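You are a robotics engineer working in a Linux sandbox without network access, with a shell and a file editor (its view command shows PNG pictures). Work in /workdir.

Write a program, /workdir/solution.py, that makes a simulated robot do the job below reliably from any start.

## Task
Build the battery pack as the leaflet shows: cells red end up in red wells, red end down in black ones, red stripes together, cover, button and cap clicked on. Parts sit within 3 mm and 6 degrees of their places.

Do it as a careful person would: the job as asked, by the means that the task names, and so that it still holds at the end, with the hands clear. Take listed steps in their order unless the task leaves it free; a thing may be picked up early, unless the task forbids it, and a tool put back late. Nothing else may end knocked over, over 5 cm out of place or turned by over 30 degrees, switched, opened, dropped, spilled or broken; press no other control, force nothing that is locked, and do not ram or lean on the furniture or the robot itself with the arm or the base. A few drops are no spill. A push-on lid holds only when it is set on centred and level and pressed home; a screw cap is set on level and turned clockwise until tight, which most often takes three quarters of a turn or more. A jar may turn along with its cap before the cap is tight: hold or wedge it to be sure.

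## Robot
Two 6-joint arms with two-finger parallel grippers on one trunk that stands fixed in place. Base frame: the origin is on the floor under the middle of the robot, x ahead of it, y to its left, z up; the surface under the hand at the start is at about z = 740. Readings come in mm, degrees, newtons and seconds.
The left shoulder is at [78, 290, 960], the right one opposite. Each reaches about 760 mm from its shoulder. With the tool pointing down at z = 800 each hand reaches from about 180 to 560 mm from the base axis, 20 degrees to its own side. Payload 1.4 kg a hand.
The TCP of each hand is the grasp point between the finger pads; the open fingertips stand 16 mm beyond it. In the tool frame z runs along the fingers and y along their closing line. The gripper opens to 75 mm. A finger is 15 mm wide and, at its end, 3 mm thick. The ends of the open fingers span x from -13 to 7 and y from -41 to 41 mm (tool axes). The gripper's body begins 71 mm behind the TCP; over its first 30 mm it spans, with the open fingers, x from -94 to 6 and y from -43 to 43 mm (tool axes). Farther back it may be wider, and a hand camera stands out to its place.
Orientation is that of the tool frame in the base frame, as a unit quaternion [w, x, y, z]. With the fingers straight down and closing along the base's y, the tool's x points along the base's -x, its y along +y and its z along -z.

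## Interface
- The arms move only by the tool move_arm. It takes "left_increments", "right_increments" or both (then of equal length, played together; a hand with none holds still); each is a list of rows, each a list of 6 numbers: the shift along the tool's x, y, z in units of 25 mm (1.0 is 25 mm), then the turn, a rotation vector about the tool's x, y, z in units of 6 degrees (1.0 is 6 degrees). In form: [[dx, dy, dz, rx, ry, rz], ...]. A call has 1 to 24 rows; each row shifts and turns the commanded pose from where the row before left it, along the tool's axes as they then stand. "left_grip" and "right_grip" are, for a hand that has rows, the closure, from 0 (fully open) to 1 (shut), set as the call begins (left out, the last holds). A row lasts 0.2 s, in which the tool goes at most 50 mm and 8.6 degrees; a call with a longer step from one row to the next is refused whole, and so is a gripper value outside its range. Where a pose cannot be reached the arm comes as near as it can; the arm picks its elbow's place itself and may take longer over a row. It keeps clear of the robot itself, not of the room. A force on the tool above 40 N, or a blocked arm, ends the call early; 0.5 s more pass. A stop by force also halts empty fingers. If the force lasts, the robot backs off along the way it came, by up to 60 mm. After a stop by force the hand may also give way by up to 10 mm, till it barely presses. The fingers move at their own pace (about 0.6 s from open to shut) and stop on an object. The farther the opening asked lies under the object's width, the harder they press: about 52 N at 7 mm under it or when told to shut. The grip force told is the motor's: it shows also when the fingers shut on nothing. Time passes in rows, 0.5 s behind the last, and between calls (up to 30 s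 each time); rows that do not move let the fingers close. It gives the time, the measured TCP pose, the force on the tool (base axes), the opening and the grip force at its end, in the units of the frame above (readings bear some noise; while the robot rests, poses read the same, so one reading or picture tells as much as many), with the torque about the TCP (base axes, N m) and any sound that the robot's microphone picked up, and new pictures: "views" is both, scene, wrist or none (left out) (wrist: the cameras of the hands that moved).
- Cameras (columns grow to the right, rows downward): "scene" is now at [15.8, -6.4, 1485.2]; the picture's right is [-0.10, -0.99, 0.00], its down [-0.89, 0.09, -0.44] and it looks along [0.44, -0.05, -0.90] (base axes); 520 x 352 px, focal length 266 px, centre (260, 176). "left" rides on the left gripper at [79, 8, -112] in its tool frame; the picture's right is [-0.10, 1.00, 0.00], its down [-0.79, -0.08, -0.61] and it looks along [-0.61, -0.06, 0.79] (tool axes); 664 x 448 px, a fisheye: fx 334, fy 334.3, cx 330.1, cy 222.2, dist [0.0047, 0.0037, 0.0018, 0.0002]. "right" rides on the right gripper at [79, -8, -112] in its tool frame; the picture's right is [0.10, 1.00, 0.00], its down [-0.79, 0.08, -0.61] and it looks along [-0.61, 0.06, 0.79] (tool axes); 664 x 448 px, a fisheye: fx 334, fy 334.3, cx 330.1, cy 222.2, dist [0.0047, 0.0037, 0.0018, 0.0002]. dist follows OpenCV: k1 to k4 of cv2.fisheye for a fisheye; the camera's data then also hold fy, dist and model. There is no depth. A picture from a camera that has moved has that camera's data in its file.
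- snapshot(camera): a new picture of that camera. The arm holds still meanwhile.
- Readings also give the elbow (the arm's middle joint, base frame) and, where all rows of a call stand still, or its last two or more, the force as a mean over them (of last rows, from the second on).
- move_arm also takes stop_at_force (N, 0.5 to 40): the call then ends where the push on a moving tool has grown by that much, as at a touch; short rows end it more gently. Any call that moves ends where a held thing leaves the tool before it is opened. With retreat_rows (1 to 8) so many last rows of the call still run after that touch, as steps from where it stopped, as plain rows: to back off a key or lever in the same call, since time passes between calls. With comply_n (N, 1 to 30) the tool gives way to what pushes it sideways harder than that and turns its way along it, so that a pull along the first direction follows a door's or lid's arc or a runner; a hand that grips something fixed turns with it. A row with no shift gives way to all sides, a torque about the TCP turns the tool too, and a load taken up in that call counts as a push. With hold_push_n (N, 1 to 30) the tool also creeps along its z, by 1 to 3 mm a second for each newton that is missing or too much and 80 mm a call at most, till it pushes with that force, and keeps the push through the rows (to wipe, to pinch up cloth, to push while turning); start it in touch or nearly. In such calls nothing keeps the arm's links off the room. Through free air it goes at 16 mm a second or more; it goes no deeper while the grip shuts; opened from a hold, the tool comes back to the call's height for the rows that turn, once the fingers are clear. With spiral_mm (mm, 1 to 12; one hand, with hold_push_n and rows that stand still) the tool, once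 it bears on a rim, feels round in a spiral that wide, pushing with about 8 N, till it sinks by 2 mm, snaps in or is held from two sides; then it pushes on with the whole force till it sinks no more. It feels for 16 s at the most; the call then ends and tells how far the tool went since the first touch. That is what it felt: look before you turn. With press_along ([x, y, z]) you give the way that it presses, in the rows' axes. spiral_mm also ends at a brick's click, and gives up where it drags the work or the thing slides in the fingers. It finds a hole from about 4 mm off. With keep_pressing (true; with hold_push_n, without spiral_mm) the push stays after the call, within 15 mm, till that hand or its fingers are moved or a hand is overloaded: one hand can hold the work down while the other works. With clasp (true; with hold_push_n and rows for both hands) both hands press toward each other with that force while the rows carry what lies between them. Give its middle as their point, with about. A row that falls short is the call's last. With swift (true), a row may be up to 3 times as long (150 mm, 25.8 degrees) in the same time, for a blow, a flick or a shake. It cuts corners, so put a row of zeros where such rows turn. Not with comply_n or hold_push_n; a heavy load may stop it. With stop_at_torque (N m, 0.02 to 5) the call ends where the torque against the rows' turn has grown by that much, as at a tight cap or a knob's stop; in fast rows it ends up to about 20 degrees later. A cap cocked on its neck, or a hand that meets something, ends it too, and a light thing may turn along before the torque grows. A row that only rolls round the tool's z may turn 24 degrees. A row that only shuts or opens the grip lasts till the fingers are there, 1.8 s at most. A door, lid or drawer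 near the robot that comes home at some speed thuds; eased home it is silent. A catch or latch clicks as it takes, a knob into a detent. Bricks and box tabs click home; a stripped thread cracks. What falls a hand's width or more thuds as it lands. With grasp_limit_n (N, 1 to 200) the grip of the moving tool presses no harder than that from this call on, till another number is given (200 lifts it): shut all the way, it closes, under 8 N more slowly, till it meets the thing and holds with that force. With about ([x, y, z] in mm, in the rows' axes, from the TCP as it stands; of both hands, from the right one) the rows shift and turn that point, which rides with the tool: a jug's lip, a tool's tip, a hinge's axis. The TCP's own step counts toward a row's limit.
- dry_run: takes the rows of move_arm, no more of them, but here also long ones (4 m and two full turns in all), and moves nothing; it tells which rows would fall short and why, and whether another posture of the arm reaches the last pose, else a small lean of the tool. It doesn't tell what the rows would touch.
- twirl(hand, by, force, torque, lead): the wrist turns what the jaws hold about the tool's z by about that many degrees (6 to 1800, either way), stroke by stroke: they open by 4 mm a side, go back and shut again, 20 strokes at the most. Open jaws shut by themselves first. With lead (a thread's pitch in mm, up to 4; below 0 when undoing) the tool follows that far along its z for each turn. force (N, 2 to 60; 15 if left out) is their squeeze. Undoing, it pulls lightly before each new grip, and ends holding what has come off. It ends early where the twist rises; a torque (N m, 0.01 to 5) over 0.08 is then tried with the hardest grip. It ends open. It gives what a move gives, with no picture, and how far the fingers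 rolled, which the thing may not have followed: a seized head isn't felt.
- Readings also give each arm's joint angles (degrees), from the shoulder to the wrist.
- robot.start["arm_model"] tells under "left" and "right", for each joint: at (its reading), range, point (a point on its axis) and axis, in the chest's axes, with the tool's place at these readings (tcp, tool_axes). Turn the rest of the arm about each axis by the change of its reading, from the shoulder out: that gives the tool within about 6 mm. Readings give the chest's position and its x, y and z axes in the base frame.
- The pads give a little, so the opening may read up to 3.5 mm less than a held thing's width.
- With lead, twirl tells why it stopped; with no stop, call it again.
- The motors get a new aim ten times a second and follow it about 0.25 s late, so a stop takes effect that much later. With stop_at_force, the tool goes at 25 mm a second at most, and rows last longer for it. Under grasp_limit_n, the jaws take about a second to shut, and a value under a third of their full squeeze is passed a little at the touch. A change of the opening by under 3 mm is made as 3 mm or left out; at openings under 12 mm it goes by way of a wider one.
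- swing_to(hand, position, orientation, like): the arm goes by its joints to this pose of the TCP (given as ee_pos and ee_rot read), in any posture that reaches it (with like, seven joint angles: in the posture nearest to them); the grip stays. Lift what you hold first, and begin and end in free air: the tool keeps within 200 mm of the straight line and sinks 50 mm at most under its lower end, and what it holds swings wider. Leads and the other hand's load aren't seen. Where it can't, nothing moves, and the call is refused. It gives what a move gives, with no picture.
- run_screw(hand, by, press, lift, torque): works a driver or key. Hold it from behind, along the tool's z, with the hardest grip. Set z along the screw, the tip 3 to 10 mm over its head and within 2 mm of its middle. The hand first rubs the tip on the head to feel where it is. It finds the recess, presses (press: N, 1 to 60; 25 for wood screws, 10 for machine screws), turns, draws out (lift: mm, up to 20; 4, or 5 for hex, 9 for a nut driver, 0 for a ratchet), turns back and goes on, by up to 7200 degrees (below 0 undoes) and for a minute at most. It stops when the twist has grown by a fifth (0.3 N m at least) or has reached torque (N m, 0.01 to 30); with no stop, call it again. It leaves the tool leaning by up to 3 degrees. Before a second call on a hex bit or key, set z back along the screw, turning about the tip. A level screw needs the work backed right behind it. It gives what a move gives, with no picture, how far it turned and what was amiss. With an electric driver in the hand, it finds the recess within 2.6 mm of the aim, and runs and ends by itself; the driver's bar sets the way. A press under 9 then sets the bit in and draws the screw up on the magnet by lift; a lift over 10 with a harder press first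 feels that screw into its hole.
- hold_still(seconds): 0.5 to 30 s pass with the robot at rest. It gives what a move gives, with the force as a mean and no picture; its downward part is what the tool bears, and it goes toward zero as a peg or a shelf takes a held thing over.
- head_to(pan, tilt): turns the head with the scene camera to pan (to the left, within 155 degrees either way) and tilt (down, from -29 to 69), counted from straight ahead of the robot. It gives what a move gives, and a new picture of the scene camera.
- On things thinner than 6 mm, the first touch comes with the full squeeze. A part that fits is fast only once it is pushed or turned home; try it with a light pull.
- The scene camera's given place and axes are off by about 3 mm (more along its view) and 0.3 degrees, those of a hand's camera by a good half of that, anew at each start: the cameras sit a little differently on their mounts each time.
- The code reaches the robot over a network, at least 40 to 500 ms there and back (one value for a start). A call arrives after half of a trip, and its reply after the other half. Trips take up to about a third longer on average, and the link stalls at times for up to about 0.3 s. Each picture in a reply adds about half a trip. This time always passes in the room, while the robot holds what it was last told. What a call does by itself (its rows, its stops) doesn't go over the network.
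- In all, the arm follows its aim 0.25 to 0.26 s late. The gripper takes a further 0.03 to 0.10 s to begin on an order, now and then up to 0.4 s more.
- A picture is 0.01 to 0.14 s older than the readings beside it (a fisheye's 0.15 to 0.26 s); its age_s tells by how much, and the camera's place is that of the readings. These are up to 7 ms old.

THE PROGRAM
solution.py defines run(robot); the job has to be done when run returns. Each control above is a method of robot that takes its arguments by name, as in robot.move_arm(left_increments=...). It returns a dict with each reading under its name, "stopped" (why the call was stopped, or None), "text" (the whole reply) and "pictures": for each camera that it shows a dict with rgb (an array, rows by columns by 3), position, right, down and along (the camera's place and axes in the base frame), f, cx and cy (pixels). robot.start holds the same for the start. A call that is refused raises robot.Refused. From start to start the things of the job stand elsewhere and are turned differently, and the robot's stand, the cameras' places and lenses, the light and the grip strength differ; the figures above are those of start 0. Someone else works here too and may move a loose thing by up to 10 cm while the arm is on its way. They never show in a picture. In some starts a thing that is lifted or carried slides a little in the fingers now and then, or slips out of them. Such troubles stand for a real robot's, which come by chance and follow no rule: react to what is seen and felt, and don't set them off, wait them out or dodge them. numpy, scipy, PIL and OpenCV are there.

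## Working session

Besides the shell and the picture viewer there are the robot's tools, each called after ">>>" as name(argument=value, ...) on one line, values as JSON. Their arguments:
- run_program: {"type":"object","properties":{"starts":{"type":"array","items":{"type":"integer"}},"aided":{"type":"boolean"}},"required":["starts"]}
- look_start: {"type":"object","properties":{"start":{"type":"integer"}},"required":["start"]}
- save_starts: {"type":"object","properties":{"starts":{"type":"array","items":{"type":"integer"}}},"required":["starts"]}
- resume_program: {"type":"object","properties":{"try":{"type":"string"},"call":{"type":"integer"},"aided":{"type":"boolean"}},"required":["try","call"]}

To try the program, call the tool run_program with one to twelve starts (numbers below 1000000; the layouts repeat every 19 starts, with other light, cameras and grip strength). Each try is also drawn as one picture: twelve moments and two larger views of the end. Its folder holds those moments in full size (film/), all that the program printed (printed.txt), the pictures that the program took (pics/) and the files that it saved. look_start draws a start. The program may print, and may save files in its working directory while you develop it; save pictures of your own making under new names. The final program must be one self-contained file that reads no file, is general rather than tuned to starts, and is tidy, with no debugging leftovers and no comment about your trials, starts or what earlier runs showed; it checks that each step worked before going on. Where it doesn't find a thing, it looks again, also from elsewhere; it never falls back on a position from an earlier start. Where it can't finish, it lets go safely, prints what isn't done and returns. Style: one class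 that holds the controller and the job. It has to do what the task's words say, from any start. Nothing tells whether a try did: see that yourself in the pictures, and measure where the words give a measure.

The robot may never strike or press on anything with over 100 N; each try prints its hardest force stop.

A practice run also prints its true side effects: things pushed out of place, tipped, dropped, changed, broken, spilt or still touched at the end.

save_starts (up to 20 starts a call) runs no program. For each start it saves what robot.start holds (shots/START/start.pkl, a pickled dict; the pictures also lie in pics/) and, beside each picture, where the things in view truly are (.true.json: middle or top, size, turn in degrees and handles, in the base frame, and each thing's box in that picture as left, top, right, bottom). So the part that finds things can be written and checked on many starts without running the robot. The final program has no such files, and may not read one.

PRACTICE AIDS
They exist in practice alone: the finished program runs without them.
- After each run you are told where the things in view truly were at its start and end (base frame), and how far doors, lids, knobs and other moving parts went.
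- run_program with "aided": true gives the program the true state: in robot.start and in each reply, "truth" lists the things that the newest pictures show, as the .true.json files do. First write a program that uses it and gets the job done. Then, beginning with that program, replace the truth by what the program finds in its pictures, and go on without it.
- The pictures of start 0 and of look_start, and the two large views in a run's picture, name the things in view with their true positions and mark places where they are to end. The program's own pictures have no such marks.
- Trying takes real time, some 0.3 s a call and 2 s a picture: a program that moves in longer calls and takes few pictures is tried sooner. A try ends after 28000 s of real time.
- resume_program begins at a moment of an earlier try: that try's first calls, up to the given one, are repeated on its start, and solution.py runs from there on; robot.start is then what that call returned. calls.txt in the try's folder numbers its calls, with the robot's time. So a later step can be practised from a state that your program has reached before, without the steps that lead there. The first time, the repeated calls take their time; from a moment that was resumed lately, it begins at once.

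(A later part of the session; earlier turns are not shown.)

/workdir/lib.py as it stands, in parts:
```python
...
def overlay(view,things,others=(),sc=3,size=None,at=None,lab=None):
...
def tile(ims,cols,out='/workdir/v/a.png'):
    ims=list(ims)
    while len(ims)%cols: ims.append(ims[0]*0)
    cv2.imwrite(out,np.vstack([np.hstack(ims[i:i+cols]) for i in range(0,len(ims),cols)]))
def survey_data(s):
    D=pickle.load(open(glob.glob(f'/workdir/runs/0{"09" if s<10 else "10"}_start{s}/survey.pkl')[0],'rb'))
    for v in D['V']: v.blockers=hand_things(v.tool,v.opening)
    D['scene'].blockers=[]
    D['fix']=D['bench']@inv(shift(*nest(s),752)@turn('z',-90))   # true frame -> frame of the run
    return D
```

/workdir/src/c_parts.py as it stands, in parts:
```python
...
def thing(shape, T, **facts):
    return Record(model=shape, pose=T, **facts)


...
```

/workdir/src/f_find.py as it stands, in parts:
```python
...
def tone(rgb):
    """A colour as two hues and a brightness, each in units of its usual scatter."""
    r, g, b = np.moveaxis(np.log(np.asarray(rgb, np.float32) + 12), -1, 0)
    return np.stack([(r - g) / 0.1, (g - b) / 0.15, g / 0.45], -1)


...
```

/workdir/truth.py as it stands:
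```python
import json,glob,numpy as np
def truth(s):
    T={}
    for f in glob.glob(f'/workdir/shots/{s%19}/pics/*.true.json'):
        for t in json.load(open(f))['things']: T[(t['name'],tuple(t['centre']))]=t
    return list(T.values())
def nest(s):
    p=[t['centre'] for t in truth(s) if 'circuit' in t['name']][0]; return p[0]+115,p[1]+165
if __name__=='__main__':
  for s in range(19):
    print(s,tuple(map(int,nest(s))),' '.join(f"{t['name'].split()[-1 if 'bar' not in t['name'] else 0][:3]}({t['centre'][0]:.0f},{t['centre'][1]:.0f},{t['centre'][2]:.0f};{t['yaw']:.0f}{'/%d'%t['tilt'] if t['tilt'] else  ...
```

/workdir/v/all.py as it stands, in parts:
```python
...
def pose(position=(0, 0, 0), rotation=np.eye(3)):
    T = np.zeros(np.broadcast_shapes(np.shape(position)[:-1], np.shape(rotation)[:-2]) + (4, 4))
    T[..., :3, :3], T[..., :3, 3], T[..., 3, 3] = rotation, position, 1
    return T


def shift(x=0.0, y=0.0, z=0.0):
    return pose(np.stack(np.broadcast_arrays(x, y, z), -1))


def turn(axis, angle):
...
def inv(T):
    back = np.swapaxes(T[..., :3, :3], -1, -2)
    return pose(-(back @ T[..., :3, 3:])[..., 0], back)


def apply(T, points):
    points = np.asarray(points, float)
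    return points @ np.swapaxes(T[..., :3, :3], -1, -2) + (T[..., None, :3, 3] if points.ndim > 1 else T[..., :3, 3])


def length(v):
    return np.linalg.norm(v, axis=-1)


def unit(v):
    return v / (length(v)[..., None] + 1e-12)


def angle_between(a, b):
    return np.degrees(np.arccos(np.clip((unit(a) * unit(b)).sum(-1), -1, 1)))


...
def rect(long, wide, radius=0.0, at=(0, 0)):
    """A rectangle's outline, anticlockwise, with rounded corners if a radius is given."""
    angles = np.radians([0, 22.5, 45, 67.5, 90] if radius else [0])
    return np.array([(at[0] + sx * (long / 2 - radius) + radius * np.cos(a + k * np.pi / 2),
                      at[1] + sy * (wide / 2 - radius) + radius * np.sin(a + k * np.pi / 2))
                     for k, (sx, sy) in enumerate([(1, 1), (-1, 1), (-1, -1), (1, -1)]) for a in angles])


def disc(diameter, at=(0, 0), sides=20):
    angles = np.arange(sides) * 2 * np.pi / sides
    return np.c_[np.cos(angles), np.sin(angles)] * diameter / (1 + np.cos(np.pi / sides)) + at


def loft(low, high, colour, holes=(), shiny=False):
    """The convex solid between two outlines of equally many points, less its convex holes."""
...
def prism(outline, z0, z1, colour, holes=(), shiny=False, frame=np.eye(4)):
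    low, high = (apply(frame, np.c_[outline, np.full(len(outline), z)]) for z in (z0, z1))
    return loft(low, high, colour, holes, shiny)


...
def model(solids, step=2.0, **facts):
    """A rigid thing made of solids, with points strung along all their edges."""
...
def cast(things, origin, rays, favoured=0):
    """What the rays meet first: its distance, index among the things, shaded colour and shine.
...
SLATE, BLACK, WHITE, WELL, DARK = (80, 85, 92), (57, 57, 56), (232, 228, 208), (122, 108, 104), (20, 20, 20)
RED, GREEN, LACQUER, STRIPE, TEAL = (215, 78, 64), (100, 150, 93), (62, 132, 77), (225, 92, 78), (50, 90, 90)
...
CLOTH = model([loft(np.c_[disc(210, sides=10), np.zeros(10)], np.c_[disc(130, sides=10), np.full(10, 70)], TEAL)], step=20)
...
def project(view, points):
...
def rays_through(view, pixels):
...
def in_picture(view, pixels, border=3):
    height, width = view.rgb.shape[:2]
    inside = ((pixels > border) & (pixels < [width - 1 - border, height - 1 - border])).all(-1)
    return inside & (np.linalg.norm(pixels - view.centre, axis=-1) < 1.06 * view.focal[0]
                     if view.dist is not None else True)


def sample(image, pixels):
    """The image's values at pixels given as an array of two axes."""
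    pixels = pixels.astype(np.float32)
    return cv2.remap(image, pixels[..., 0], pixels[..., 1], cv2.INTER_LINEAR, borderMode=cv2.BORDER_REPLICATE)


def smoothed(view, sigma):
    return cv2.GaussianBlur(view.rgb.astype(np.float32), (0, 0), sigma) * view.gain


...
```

```bash
cd /workdir; python - <<'E'
from lib import *
from ft import *
for t in truth(2):
    if 'bar' in t['name']: print({k:v for k,v in t.items() if k!='box'})
ims=[]
for s in (1,3,7,13,16):
    D=survey_data(s); G=np.stack(np.meshgrid(np.arange(380,760,5.),np.arange(300,-60,-5.),np.arange(-10,200,5.)),-1); P=apply(D['bench'],G.reshape(-1,3)).reshape(G.shape[0],-1,3)
    yes=0;no=0
    for v in D['V'][7:]+[D['scene']]:
        p=project(v,P); t=tone(sample(smoothed(v,1.5),p)); teal=(t[...,0]<-1.0)
        gx,gy=np.meshgrid(np.arange(0,664,4),np.arange(0,448,4)); m=(cast(v.blockers,v.pose[:3,3],rays_through(v,np.c_[gx.ravel(),gy.ravel()])).thing>=0).reshape(gx.shape).astype('u1'); m=cv2.dilate(m,np.ones((7,7)))
        ok=in_picture(v,p)&(sample(m.astype('f4'),p/4)<.1)
        tm=cv2.morphologyEx((tone(smoothed(v,1.5))[...,0]<-1).astype('u1'),cv2.MORPH_CLOSE,np.ones((25,25))); teal=sample(tm.astype('f4'),p)>.5
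        yes=yes+(ok&teal); no=no+(ok&~teal)
    occ=((yes>=3)&(no==0)).reshape(G.shape[:3]); H=(occ*(G[...,2]+12)).max(-1)
    im=cv2.applyColorMap(cv2.resize((H*255/200).clip(0,255).astype('u1'),None,fx=5,fy=5,interpolation=0),cv2.COLORMAP_JET); ims.append(im)
    for z in (2,22,42,62,82,102,122):
        k=occ[:,:,z//5]; 
        if k.any(): print(s,z,G[:,:,0][k][:,:2].min(0),G[:,:,0][k][:,:2].max(0),end=' | ')
    print()
D=survey_data(3)
ims=[overlay(D['V'][k],[thing(CLOTH,D['bench']@shift(545,130,-12))],sc=1.2) for k in(9,10,11,12)]; tile(ims,2)
E
```

```text
{'name': 'narrow bus bar', 'centre': [544.0, -134.0, 759.0], 'size': [16.0, 36.0, 13.0], 'yaw': 138.0, 'tilt': 0, 'foot_top_z': [752.0, 765.0]}
{'name': 'wide bus bar', 'centre': [598.0, -77.0, 759.0], 'size': [37.0, 36.0, 13.0], 'yaw': 65.0, 'tilt': 0, 'foot_top_z': [752.0, 765.0]}
{'name': 'wide bus bar', 'centre': [476.0, -171.0, 759.0], 'size': [37.0, 36.0, 13.0], 'yaw': -114.0, 'tilt': 0, 'foot_top_z': [752.0, 765.0]}
1 2 [455.  40.] [720. 275.] | 1 22 [440.  30.] [700. 260.] | 1 42 [430.  30.] [685. 245.] | 1 62 [425.  20.] [665. 225.] | 1 82 [425.  15.] [645. 205.] | 1 102 [420.  10.] [620. 185.] | 1 122 [415.  10.] [600. 165.] | 
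3 2 [450.  40.] [725. 290.] | 3 22 [435.  30.] [705. 270.] | 3 42 [430.  20.] [685. 250.] | 3 62 [425.  15.] [665. 230.] | 3 82 [395.   0.] [645. 210.] | 3 102 [415.   0.] [625. 195.] | 3 122 [410. -10.] [605. 175.] | 
7 2 [470.  40.] [725. 290.] | 7 22 [450.  25.] [705. 270.] | 7 42 [435.  20.] [685. 250.] | 7 62 [425.  10.] [665. 230.] | 7 82 [420.   5.] [645. 210.] | 7 102 [415.   0.] [625. 190.] | 7 122 [410. -10.] [605. 175.] | 
13 2 [445.  40.] [715. 285.] | 13 22 [435.  30.] [695. 270.] | 13 42 [430.  25.] [680. 250.] | 13 62 [425.  20.] [660. 230.] | 13 82 [425.  15.] [640. 210.] | 13 102 [420.  10.] [620. 190.] | 13 122 [415.   5.] [600. 170.] | 
16 2 [440.  40.] [675. 290.] | 16 22 [435.  25.] [655. 270.] | 16 42 [435.  20.] [635. 250.] | 16 62 [430.  10.] [615. 230.] | 16 82 [425.   0.] [595. 210.] | 16 102 [425.  -5.] [570. 195.] | 16 122 [420. -15.] [550. 175.] | 
```

View /workdir/v/a.png

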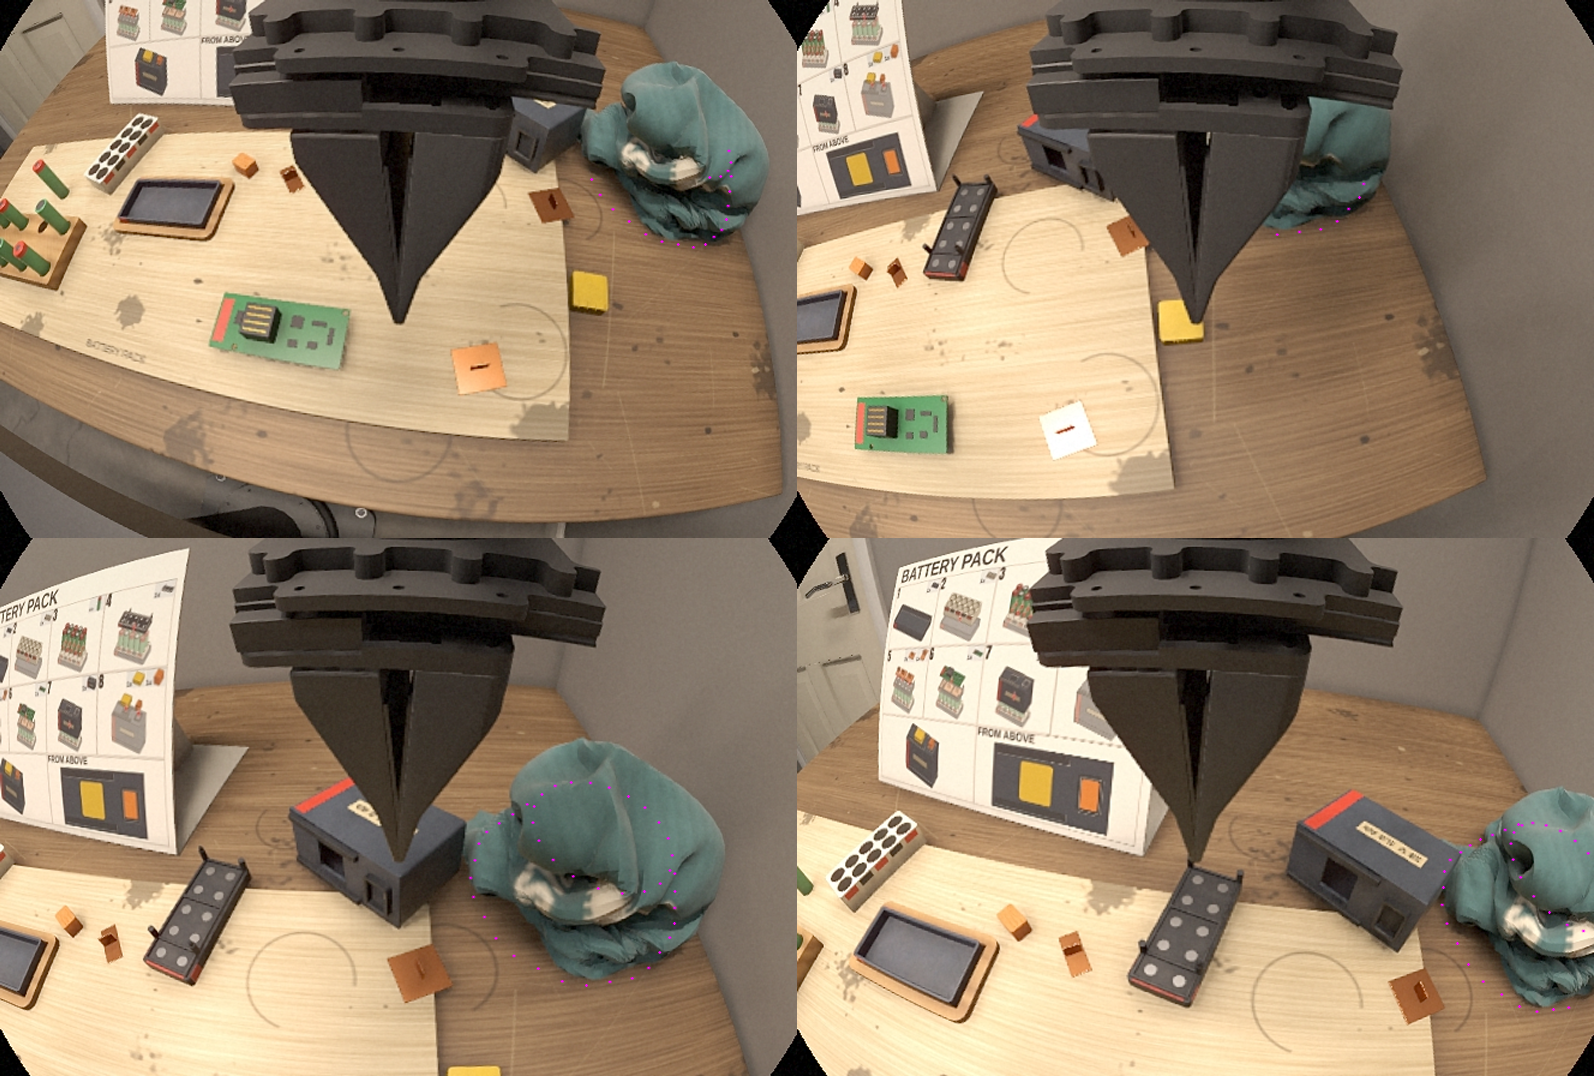

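```bash
cd /workdir; python - <<'E'
from lib import *
from ft import *
ims=[]
for s in (2,3,9,14):
    D=survey_data(s)
    for t in truth(s):
        if 'wide' in t['name'] or 'narrow' in t['name']:
            T=D['fix']@pose(t['centre'])@turn('z',t['yaw'])@shift(z=-6.5)
            vs=[v for v in D['V'] if in_picture(v,project(v,T[:3,3])) and cast(v.blockers,v.pose[:3,3],unit(T[:3,3]-v.pose[:3,3])[None]).thing[0]<0]
            v=min(vs,key=lambda v:length(v.pose[:3,3]-T[:3,3]))
            X,Y=np.meshgrid(np.arange(-30,30,.25),np.arange(30,-30,-.25))
            ims.append(sample(v.rgb,project(v,apply(T,np.dstack([X,Y,0*X]))))[...,::-1].copy()); cv2.putText(ims[-1],t['name'][:4],(3,14),0,.5,(255,0,0))
tile(ims,6,'v/b.png')
# leaflet panels 5, 6 from the closest views
best=[]
for s in range(19):
    D=survey_data(s); L=D['leaf']@turn('y',-60); c=apply(L,(140,150,0))
    for v in D['V']:
        P=apply(L,np.array([(100,200,0),(180,200,0),(100,100,0),(180,100,0),(140,150,0)]))
        if in_picture(v,project(v,P)).all() and (cast(v.blockers,v.pose[:3,3],unit(P-v.pose[:3,3])).thing<0).all(): best.append((length(c-v.pose[:3,3]),s,v,L))
best.sort(key=lambda b:b[0]); ims=[]
for d,s,v,L in best[:3]:
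    Y,X=np.meshgrid(np.arange(210,90,-.2),np.arange(200,85,-.2)); print(d,s)
    ims.append(cv2.remap(v.rgb,*project(v,apply(L,np.dstack([X,Y,0*X]))).astype('f4').transpose(2,0,1),cv2.INTER_CUBIC)[...,::-1])
a=np.hstack(ims); b=cv2.imread('v/b.png'); b=cv2.resize(b,(a.shape[1],int(b.shape[0]*a.shape[1]/b.shape[1]))); cv2.imwrite('v/a.png',np.vstack([a,b]))
E
```

```text
409.4688151758684 9
482.37300244599055 5
529.8271986650183 12
```

View /workdir/v/a.png

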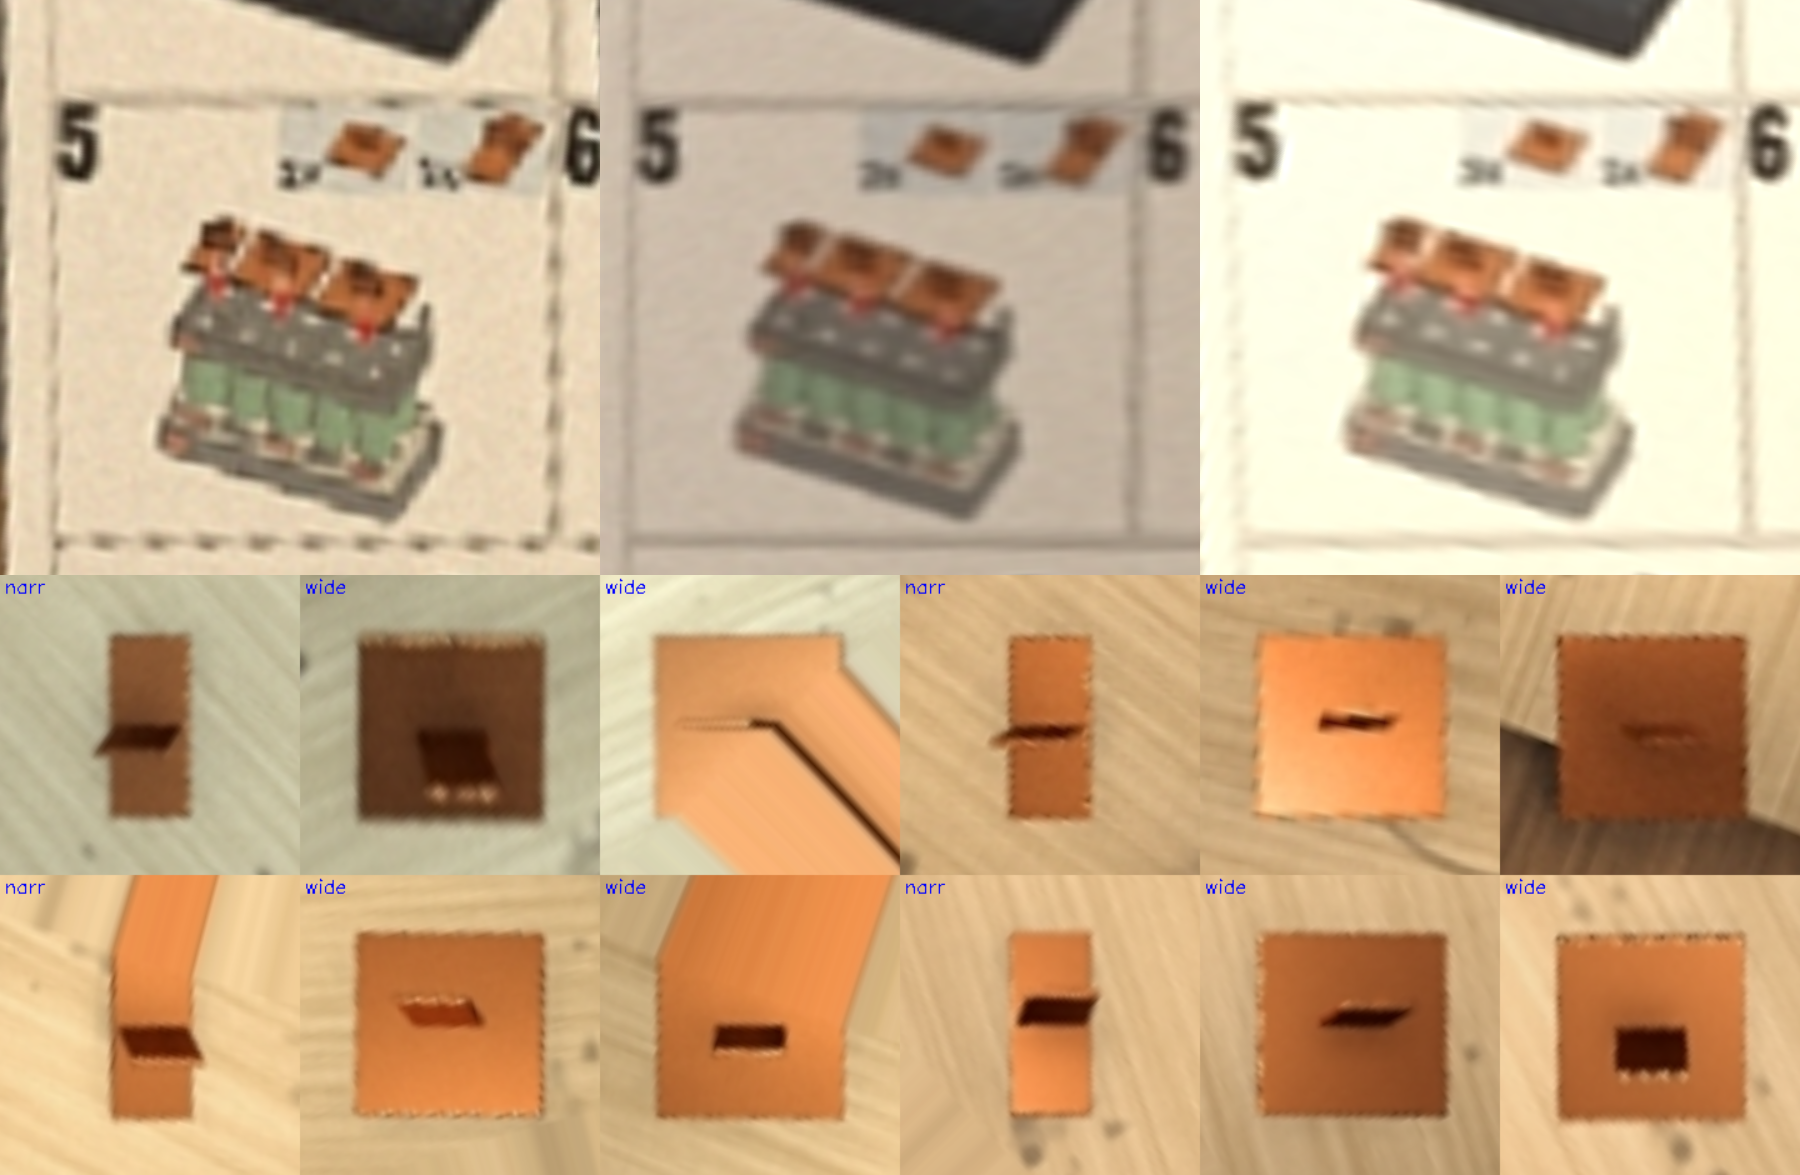

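```bash
cd /workdir; python - <<'E'
from lib import *
import itertools
sift=cv2.SIFT_create(contrastThreshold=.01); pts=[]
for s in range(19):
    D=survey_data(s); V=D['V'][7:]; F=[]
    for v in V:
        tm=cv2.morphologyEx((tone(smoothed(v,1.5))[...,0]<-1.5).astype('u1'),cv2.MORPH_CLOSE,np.ones((15,15)))
        k,d=sift.detectAndCompute(cv2.cvtColor(v.rgb,cv2.COLOR_RGB2GRAY),tm); F.append((np.array([x.pt for x in k]),d))
    for i,j in itertools.combinations(range(len(V)),2):
        if F[i][1] is None or F[j][1] is None or len(F[j][1])<3: continue
        m=[a for a,b in cv2.BFMatcher().knnMatch(F[i][1],F[j][1],2) if a.distance<.75*b.distance]
        if not m: continue
        r1=rays_through(V[i],F[i][0][[a.queryIdx for a in m]]); r2=rays_through(V[j],F[j][0][[a.trainIdx for a in m]]); o1,o2=V[i].pose[:3,3],V[j].pose[:3,3]
        for a,b in zip(r1,r2):
            t=np.linalg.lstsq(np.c_[a,-b],o2-o1,rcond=None)[0]; p,q=o1+a*t[0],o2+b*t[1]
            if length(p-q)<1.5 and t.min()>100 and angle_between(a,b)>10: pts.append(apply(inv(D['bench']),(p+q)/2))
pts=np.array(pts); pts=pts[(pts[:,0]>410)&(pts[:,0]<750)]; print(len(pts))
for z in range(-20,200,20):
    k=(pts[:,2]>z)&(pts[:,2]<=z+20)
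    if k.sum()>1: print(z,k.sum(),np.percentile(pts[k,:2],[2,50,98],axis=0).T.round())
ims=[]
for s,k in((3,11),(16,11),(14,10),(9,11)):
    D=survey_data(s); b=D['bench']
    W=model([prism(rect(10,1000,at=(655,0)),-12,400,WHITE),prism(rect(1300,10,at=(0,555)),-12,400,WHITE)],step=8)
    C=model([loft(np.c_[disc(220,sides=10),np.zeros(10)],np.c_[disc(120,(0,10),sides=10),np.full(10,140)],TEAL)],step=6)
    ims.append(overlay(D['V'][k],[thing(W,b),thing(C,b@shift(540,140,-12))],sc=1.2))
tile(ims,2)
E
```

```text
552
-20 39 [[501. 529. 563.]
 [ 32.  37.  65.]]
0 80 [[439. 505. 544.]
 [ 33.  46. 112.]]
20 115 [[440. 523. 613.]
 [ 30.  44. 133.]]
40 123 [[455. 470. 582.]
 [ 43.  85. 110.]]
60 130 [[467. 493. 568.]
 [ 40.  54.  95.]]
80 33 [[479. 531. 575.]
 [ 42.  58.  78.]]
100 23 [[435. 503. 569.]
 [ 37.  66. 147.]]
120 8 [[510. 515. 519.]
 [115. 124. 158.]]
```

View /workdir/v/a.png

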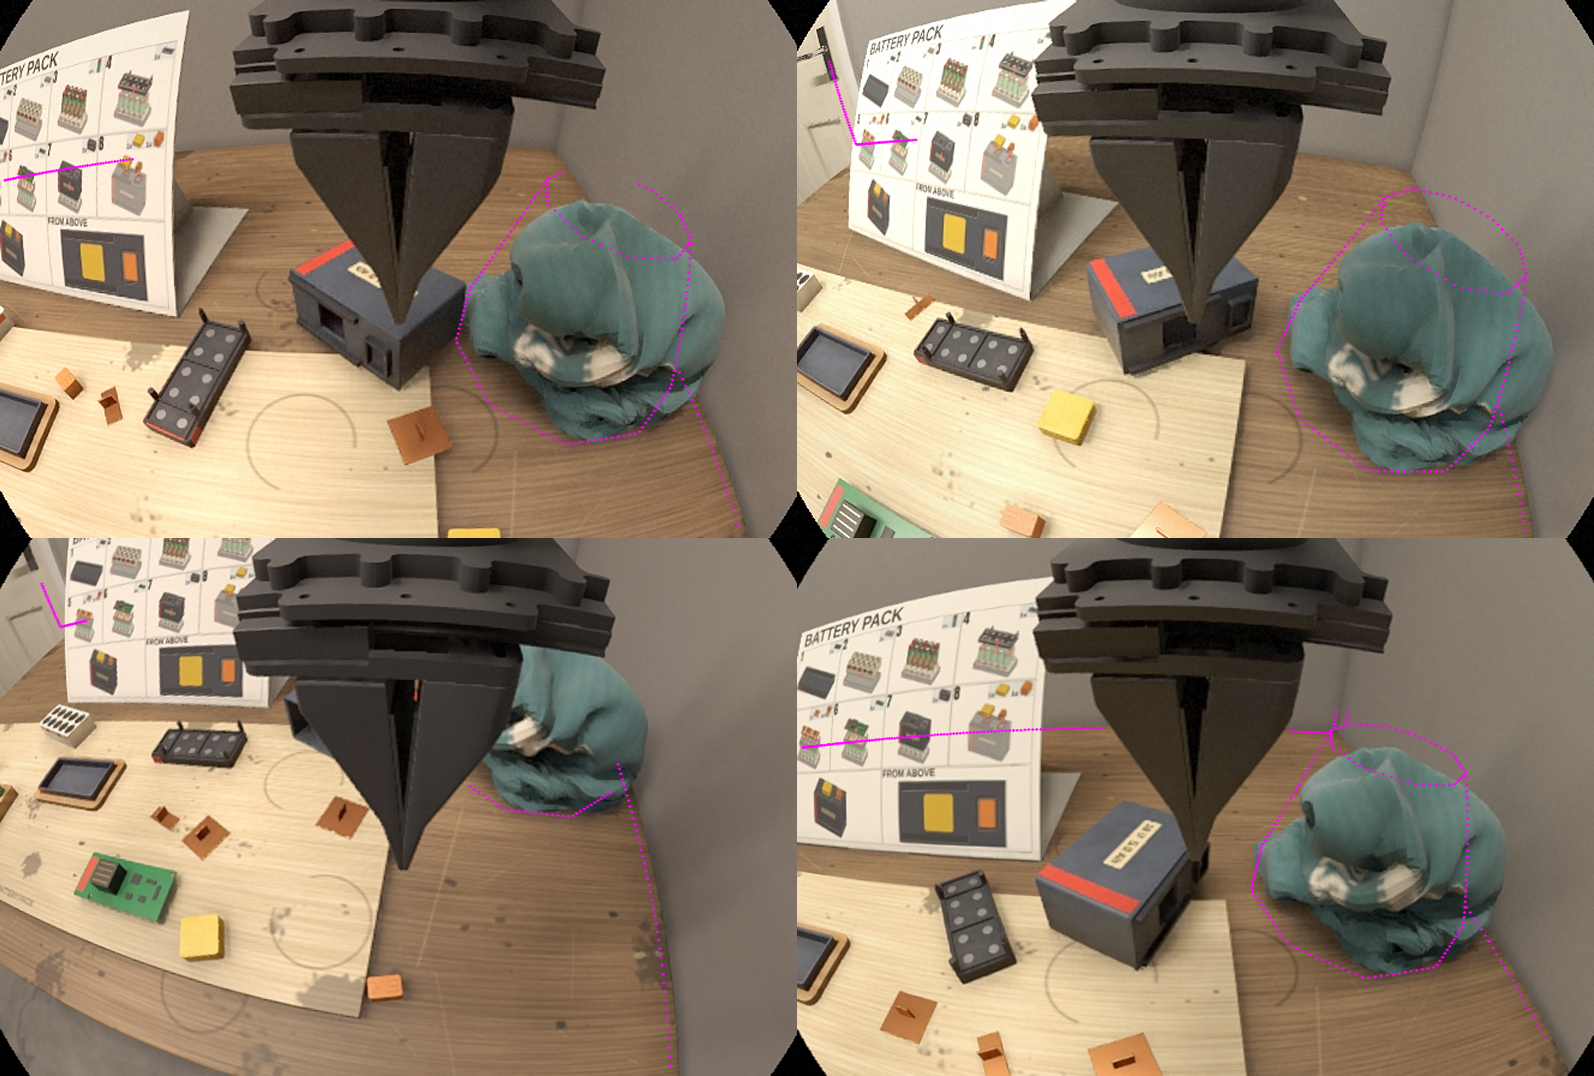

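```bash
cd /workdir; python - <<'E'
from lib import *
rows=[]
for s,k,(x,y) in((3,11,(561,60)),(16,11,(1452-797,70)),(9,11,(1358-797,620-538))):
    D=survey_data(s); v=D['V'][k]; p=np.array([[663-x/1.2,447-y/1.2]]); B=inv(D['bench']); r=B[:3,:3]@rays_through(v,p)[0]; o=apply(B,v.pose[:3,3]); print(o,r*100)
    n=unit(np.array([r[1],-r[0]])); rows.append(np.r_[n,n@o[:2]])
rows=np.array(rows); print(np.linalg.lstsq(rows[:,:2],rows[:,2],rcond=None)[:2])
ims=[]
for s in (16,14): 
    D=survey_data(s); ims.append(overlay(D['scene'],[],sc=1.6))
tile(ims,2)
E
```

```text
[370.1 -79.3 270.2] [ 38.4  90.9 -16.4]
[389.8 -80.6 270.8] [ 41.9  89.9 -12.5]
[ 358.6 -125.1  242.7] [41.4 90.9 -5.1]
(array([ 191. , -500.8]), array([19.]))
```

View /workdir/v/a.png

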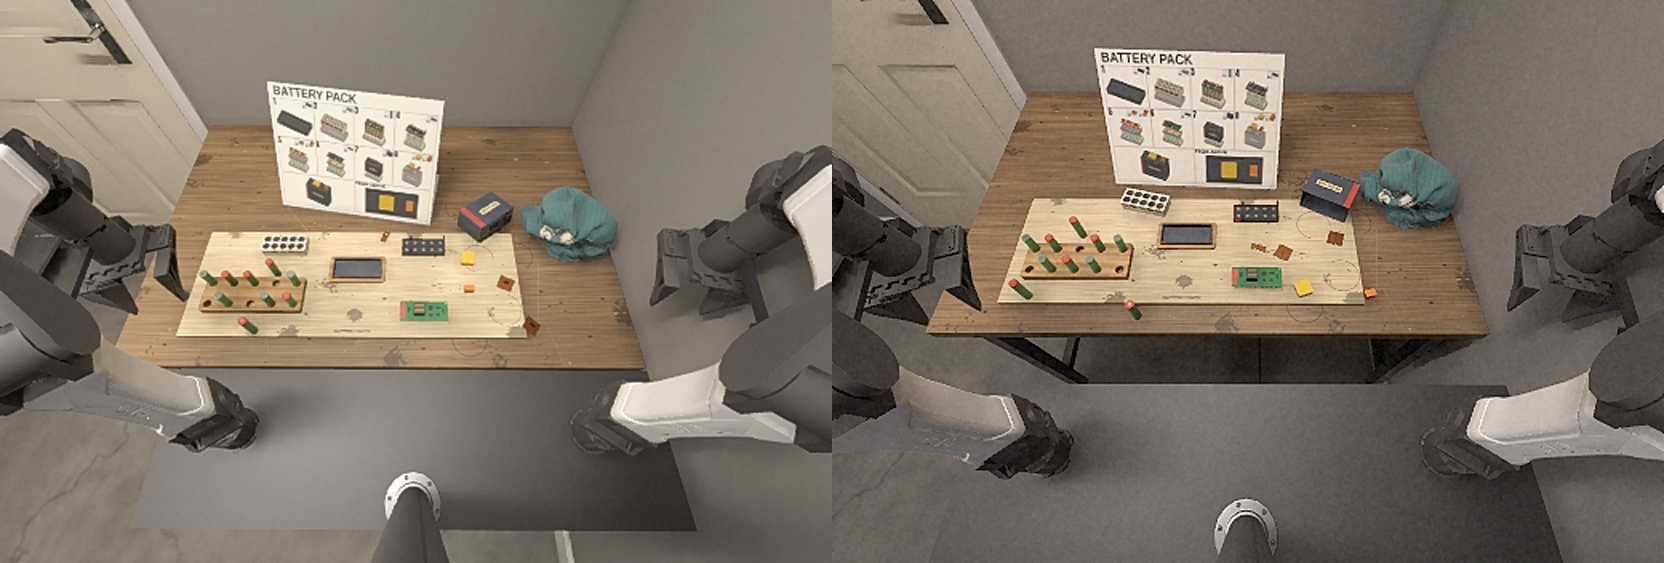

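```bash
cd /workdir; python - <<'E'
from lib import *
for s,pts in((16,[((648,368),740),((572,125),740),((563,545),0),((563,545),90),((635,0),None),((600,70),None)]),(14,[((1490-832,333),740),((1413-832,93),740),((1458-832,0),None)])):
    D=survey_data(s); v=D['scene']
    for p,z in pts:
        r=rays_through(v,np.array([p])/1.6)[0]; o=v.pose[:3,3]
        if z is not None: P=o+r*(z-o[2])/r[2]; print(s,p,z,P,apply(inv(D['bench']),P))
        else:
            for y in (560,600,650): P=o+r*(D['bench'][0,3]+y-o[0])/r[0]; print(s,p,y,P,apply(inv(D['bench']),P))
ims=[]
for s in (16,18,14,2):
    D=survey_data(s); ims.append(overlay(D['scene'],[],sc=3)[450:,900:])
tile(ims,2)
E
```

```text
16 (648, 368) 740 [ 197.2 -517.5  740. ] [ 665.8 -238.9  -17.4]
16 (572, 125) 740 [1011.8 -527.5  740. ] [670.9 575.7 -17.5]
16 (563, 545) 0 [-251.1 -524.7    0. ] [ 675.6 -687.2 -757.4]
16 (563, 545) 90 [-234.8 -492.9   90. ] [ 643.7 -671.  -667.4]
16 (635, 0) 560 [1000.  -531.5 1092.4] [675. 564. 335.]
16 (635, 0) 600 [1040.  -553.1 1076.3] [696.4 604.1 318.9]
16 (635, 0) 650 [1090.  -580.2 1056.2] [723.2 654.3 298.8]
16 (600, 70) 560 [1000.  -527.3  927.3] [670.9 564.  169.8]
16 (600, 70) 600 [1040.  -548.8  904.4] [692.1 604.1 147. ]
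16 (600, 70) 650 [1090.  -575.7  875.9] [718.7 654.2 118.4]
14 (658, 333) 740 [ 288.9 -515.5  740. ] [ 661.6 -236.7  -12.7]
14 (581, 93) 740 [1077.  -518.2  740. ] [659.2 551.4 -12.7]
14 (626, 0) 560 [1089.9 -537.   988.9] [677.9 564.5 236.2]
14 (626, 0) 600 [1129.9 -557.1  970.3] [697.6 604.6 217.6]
14 (626, 0) 650 [1179.9 -582.1  947.1] [722.4 654.8 194.3]
```

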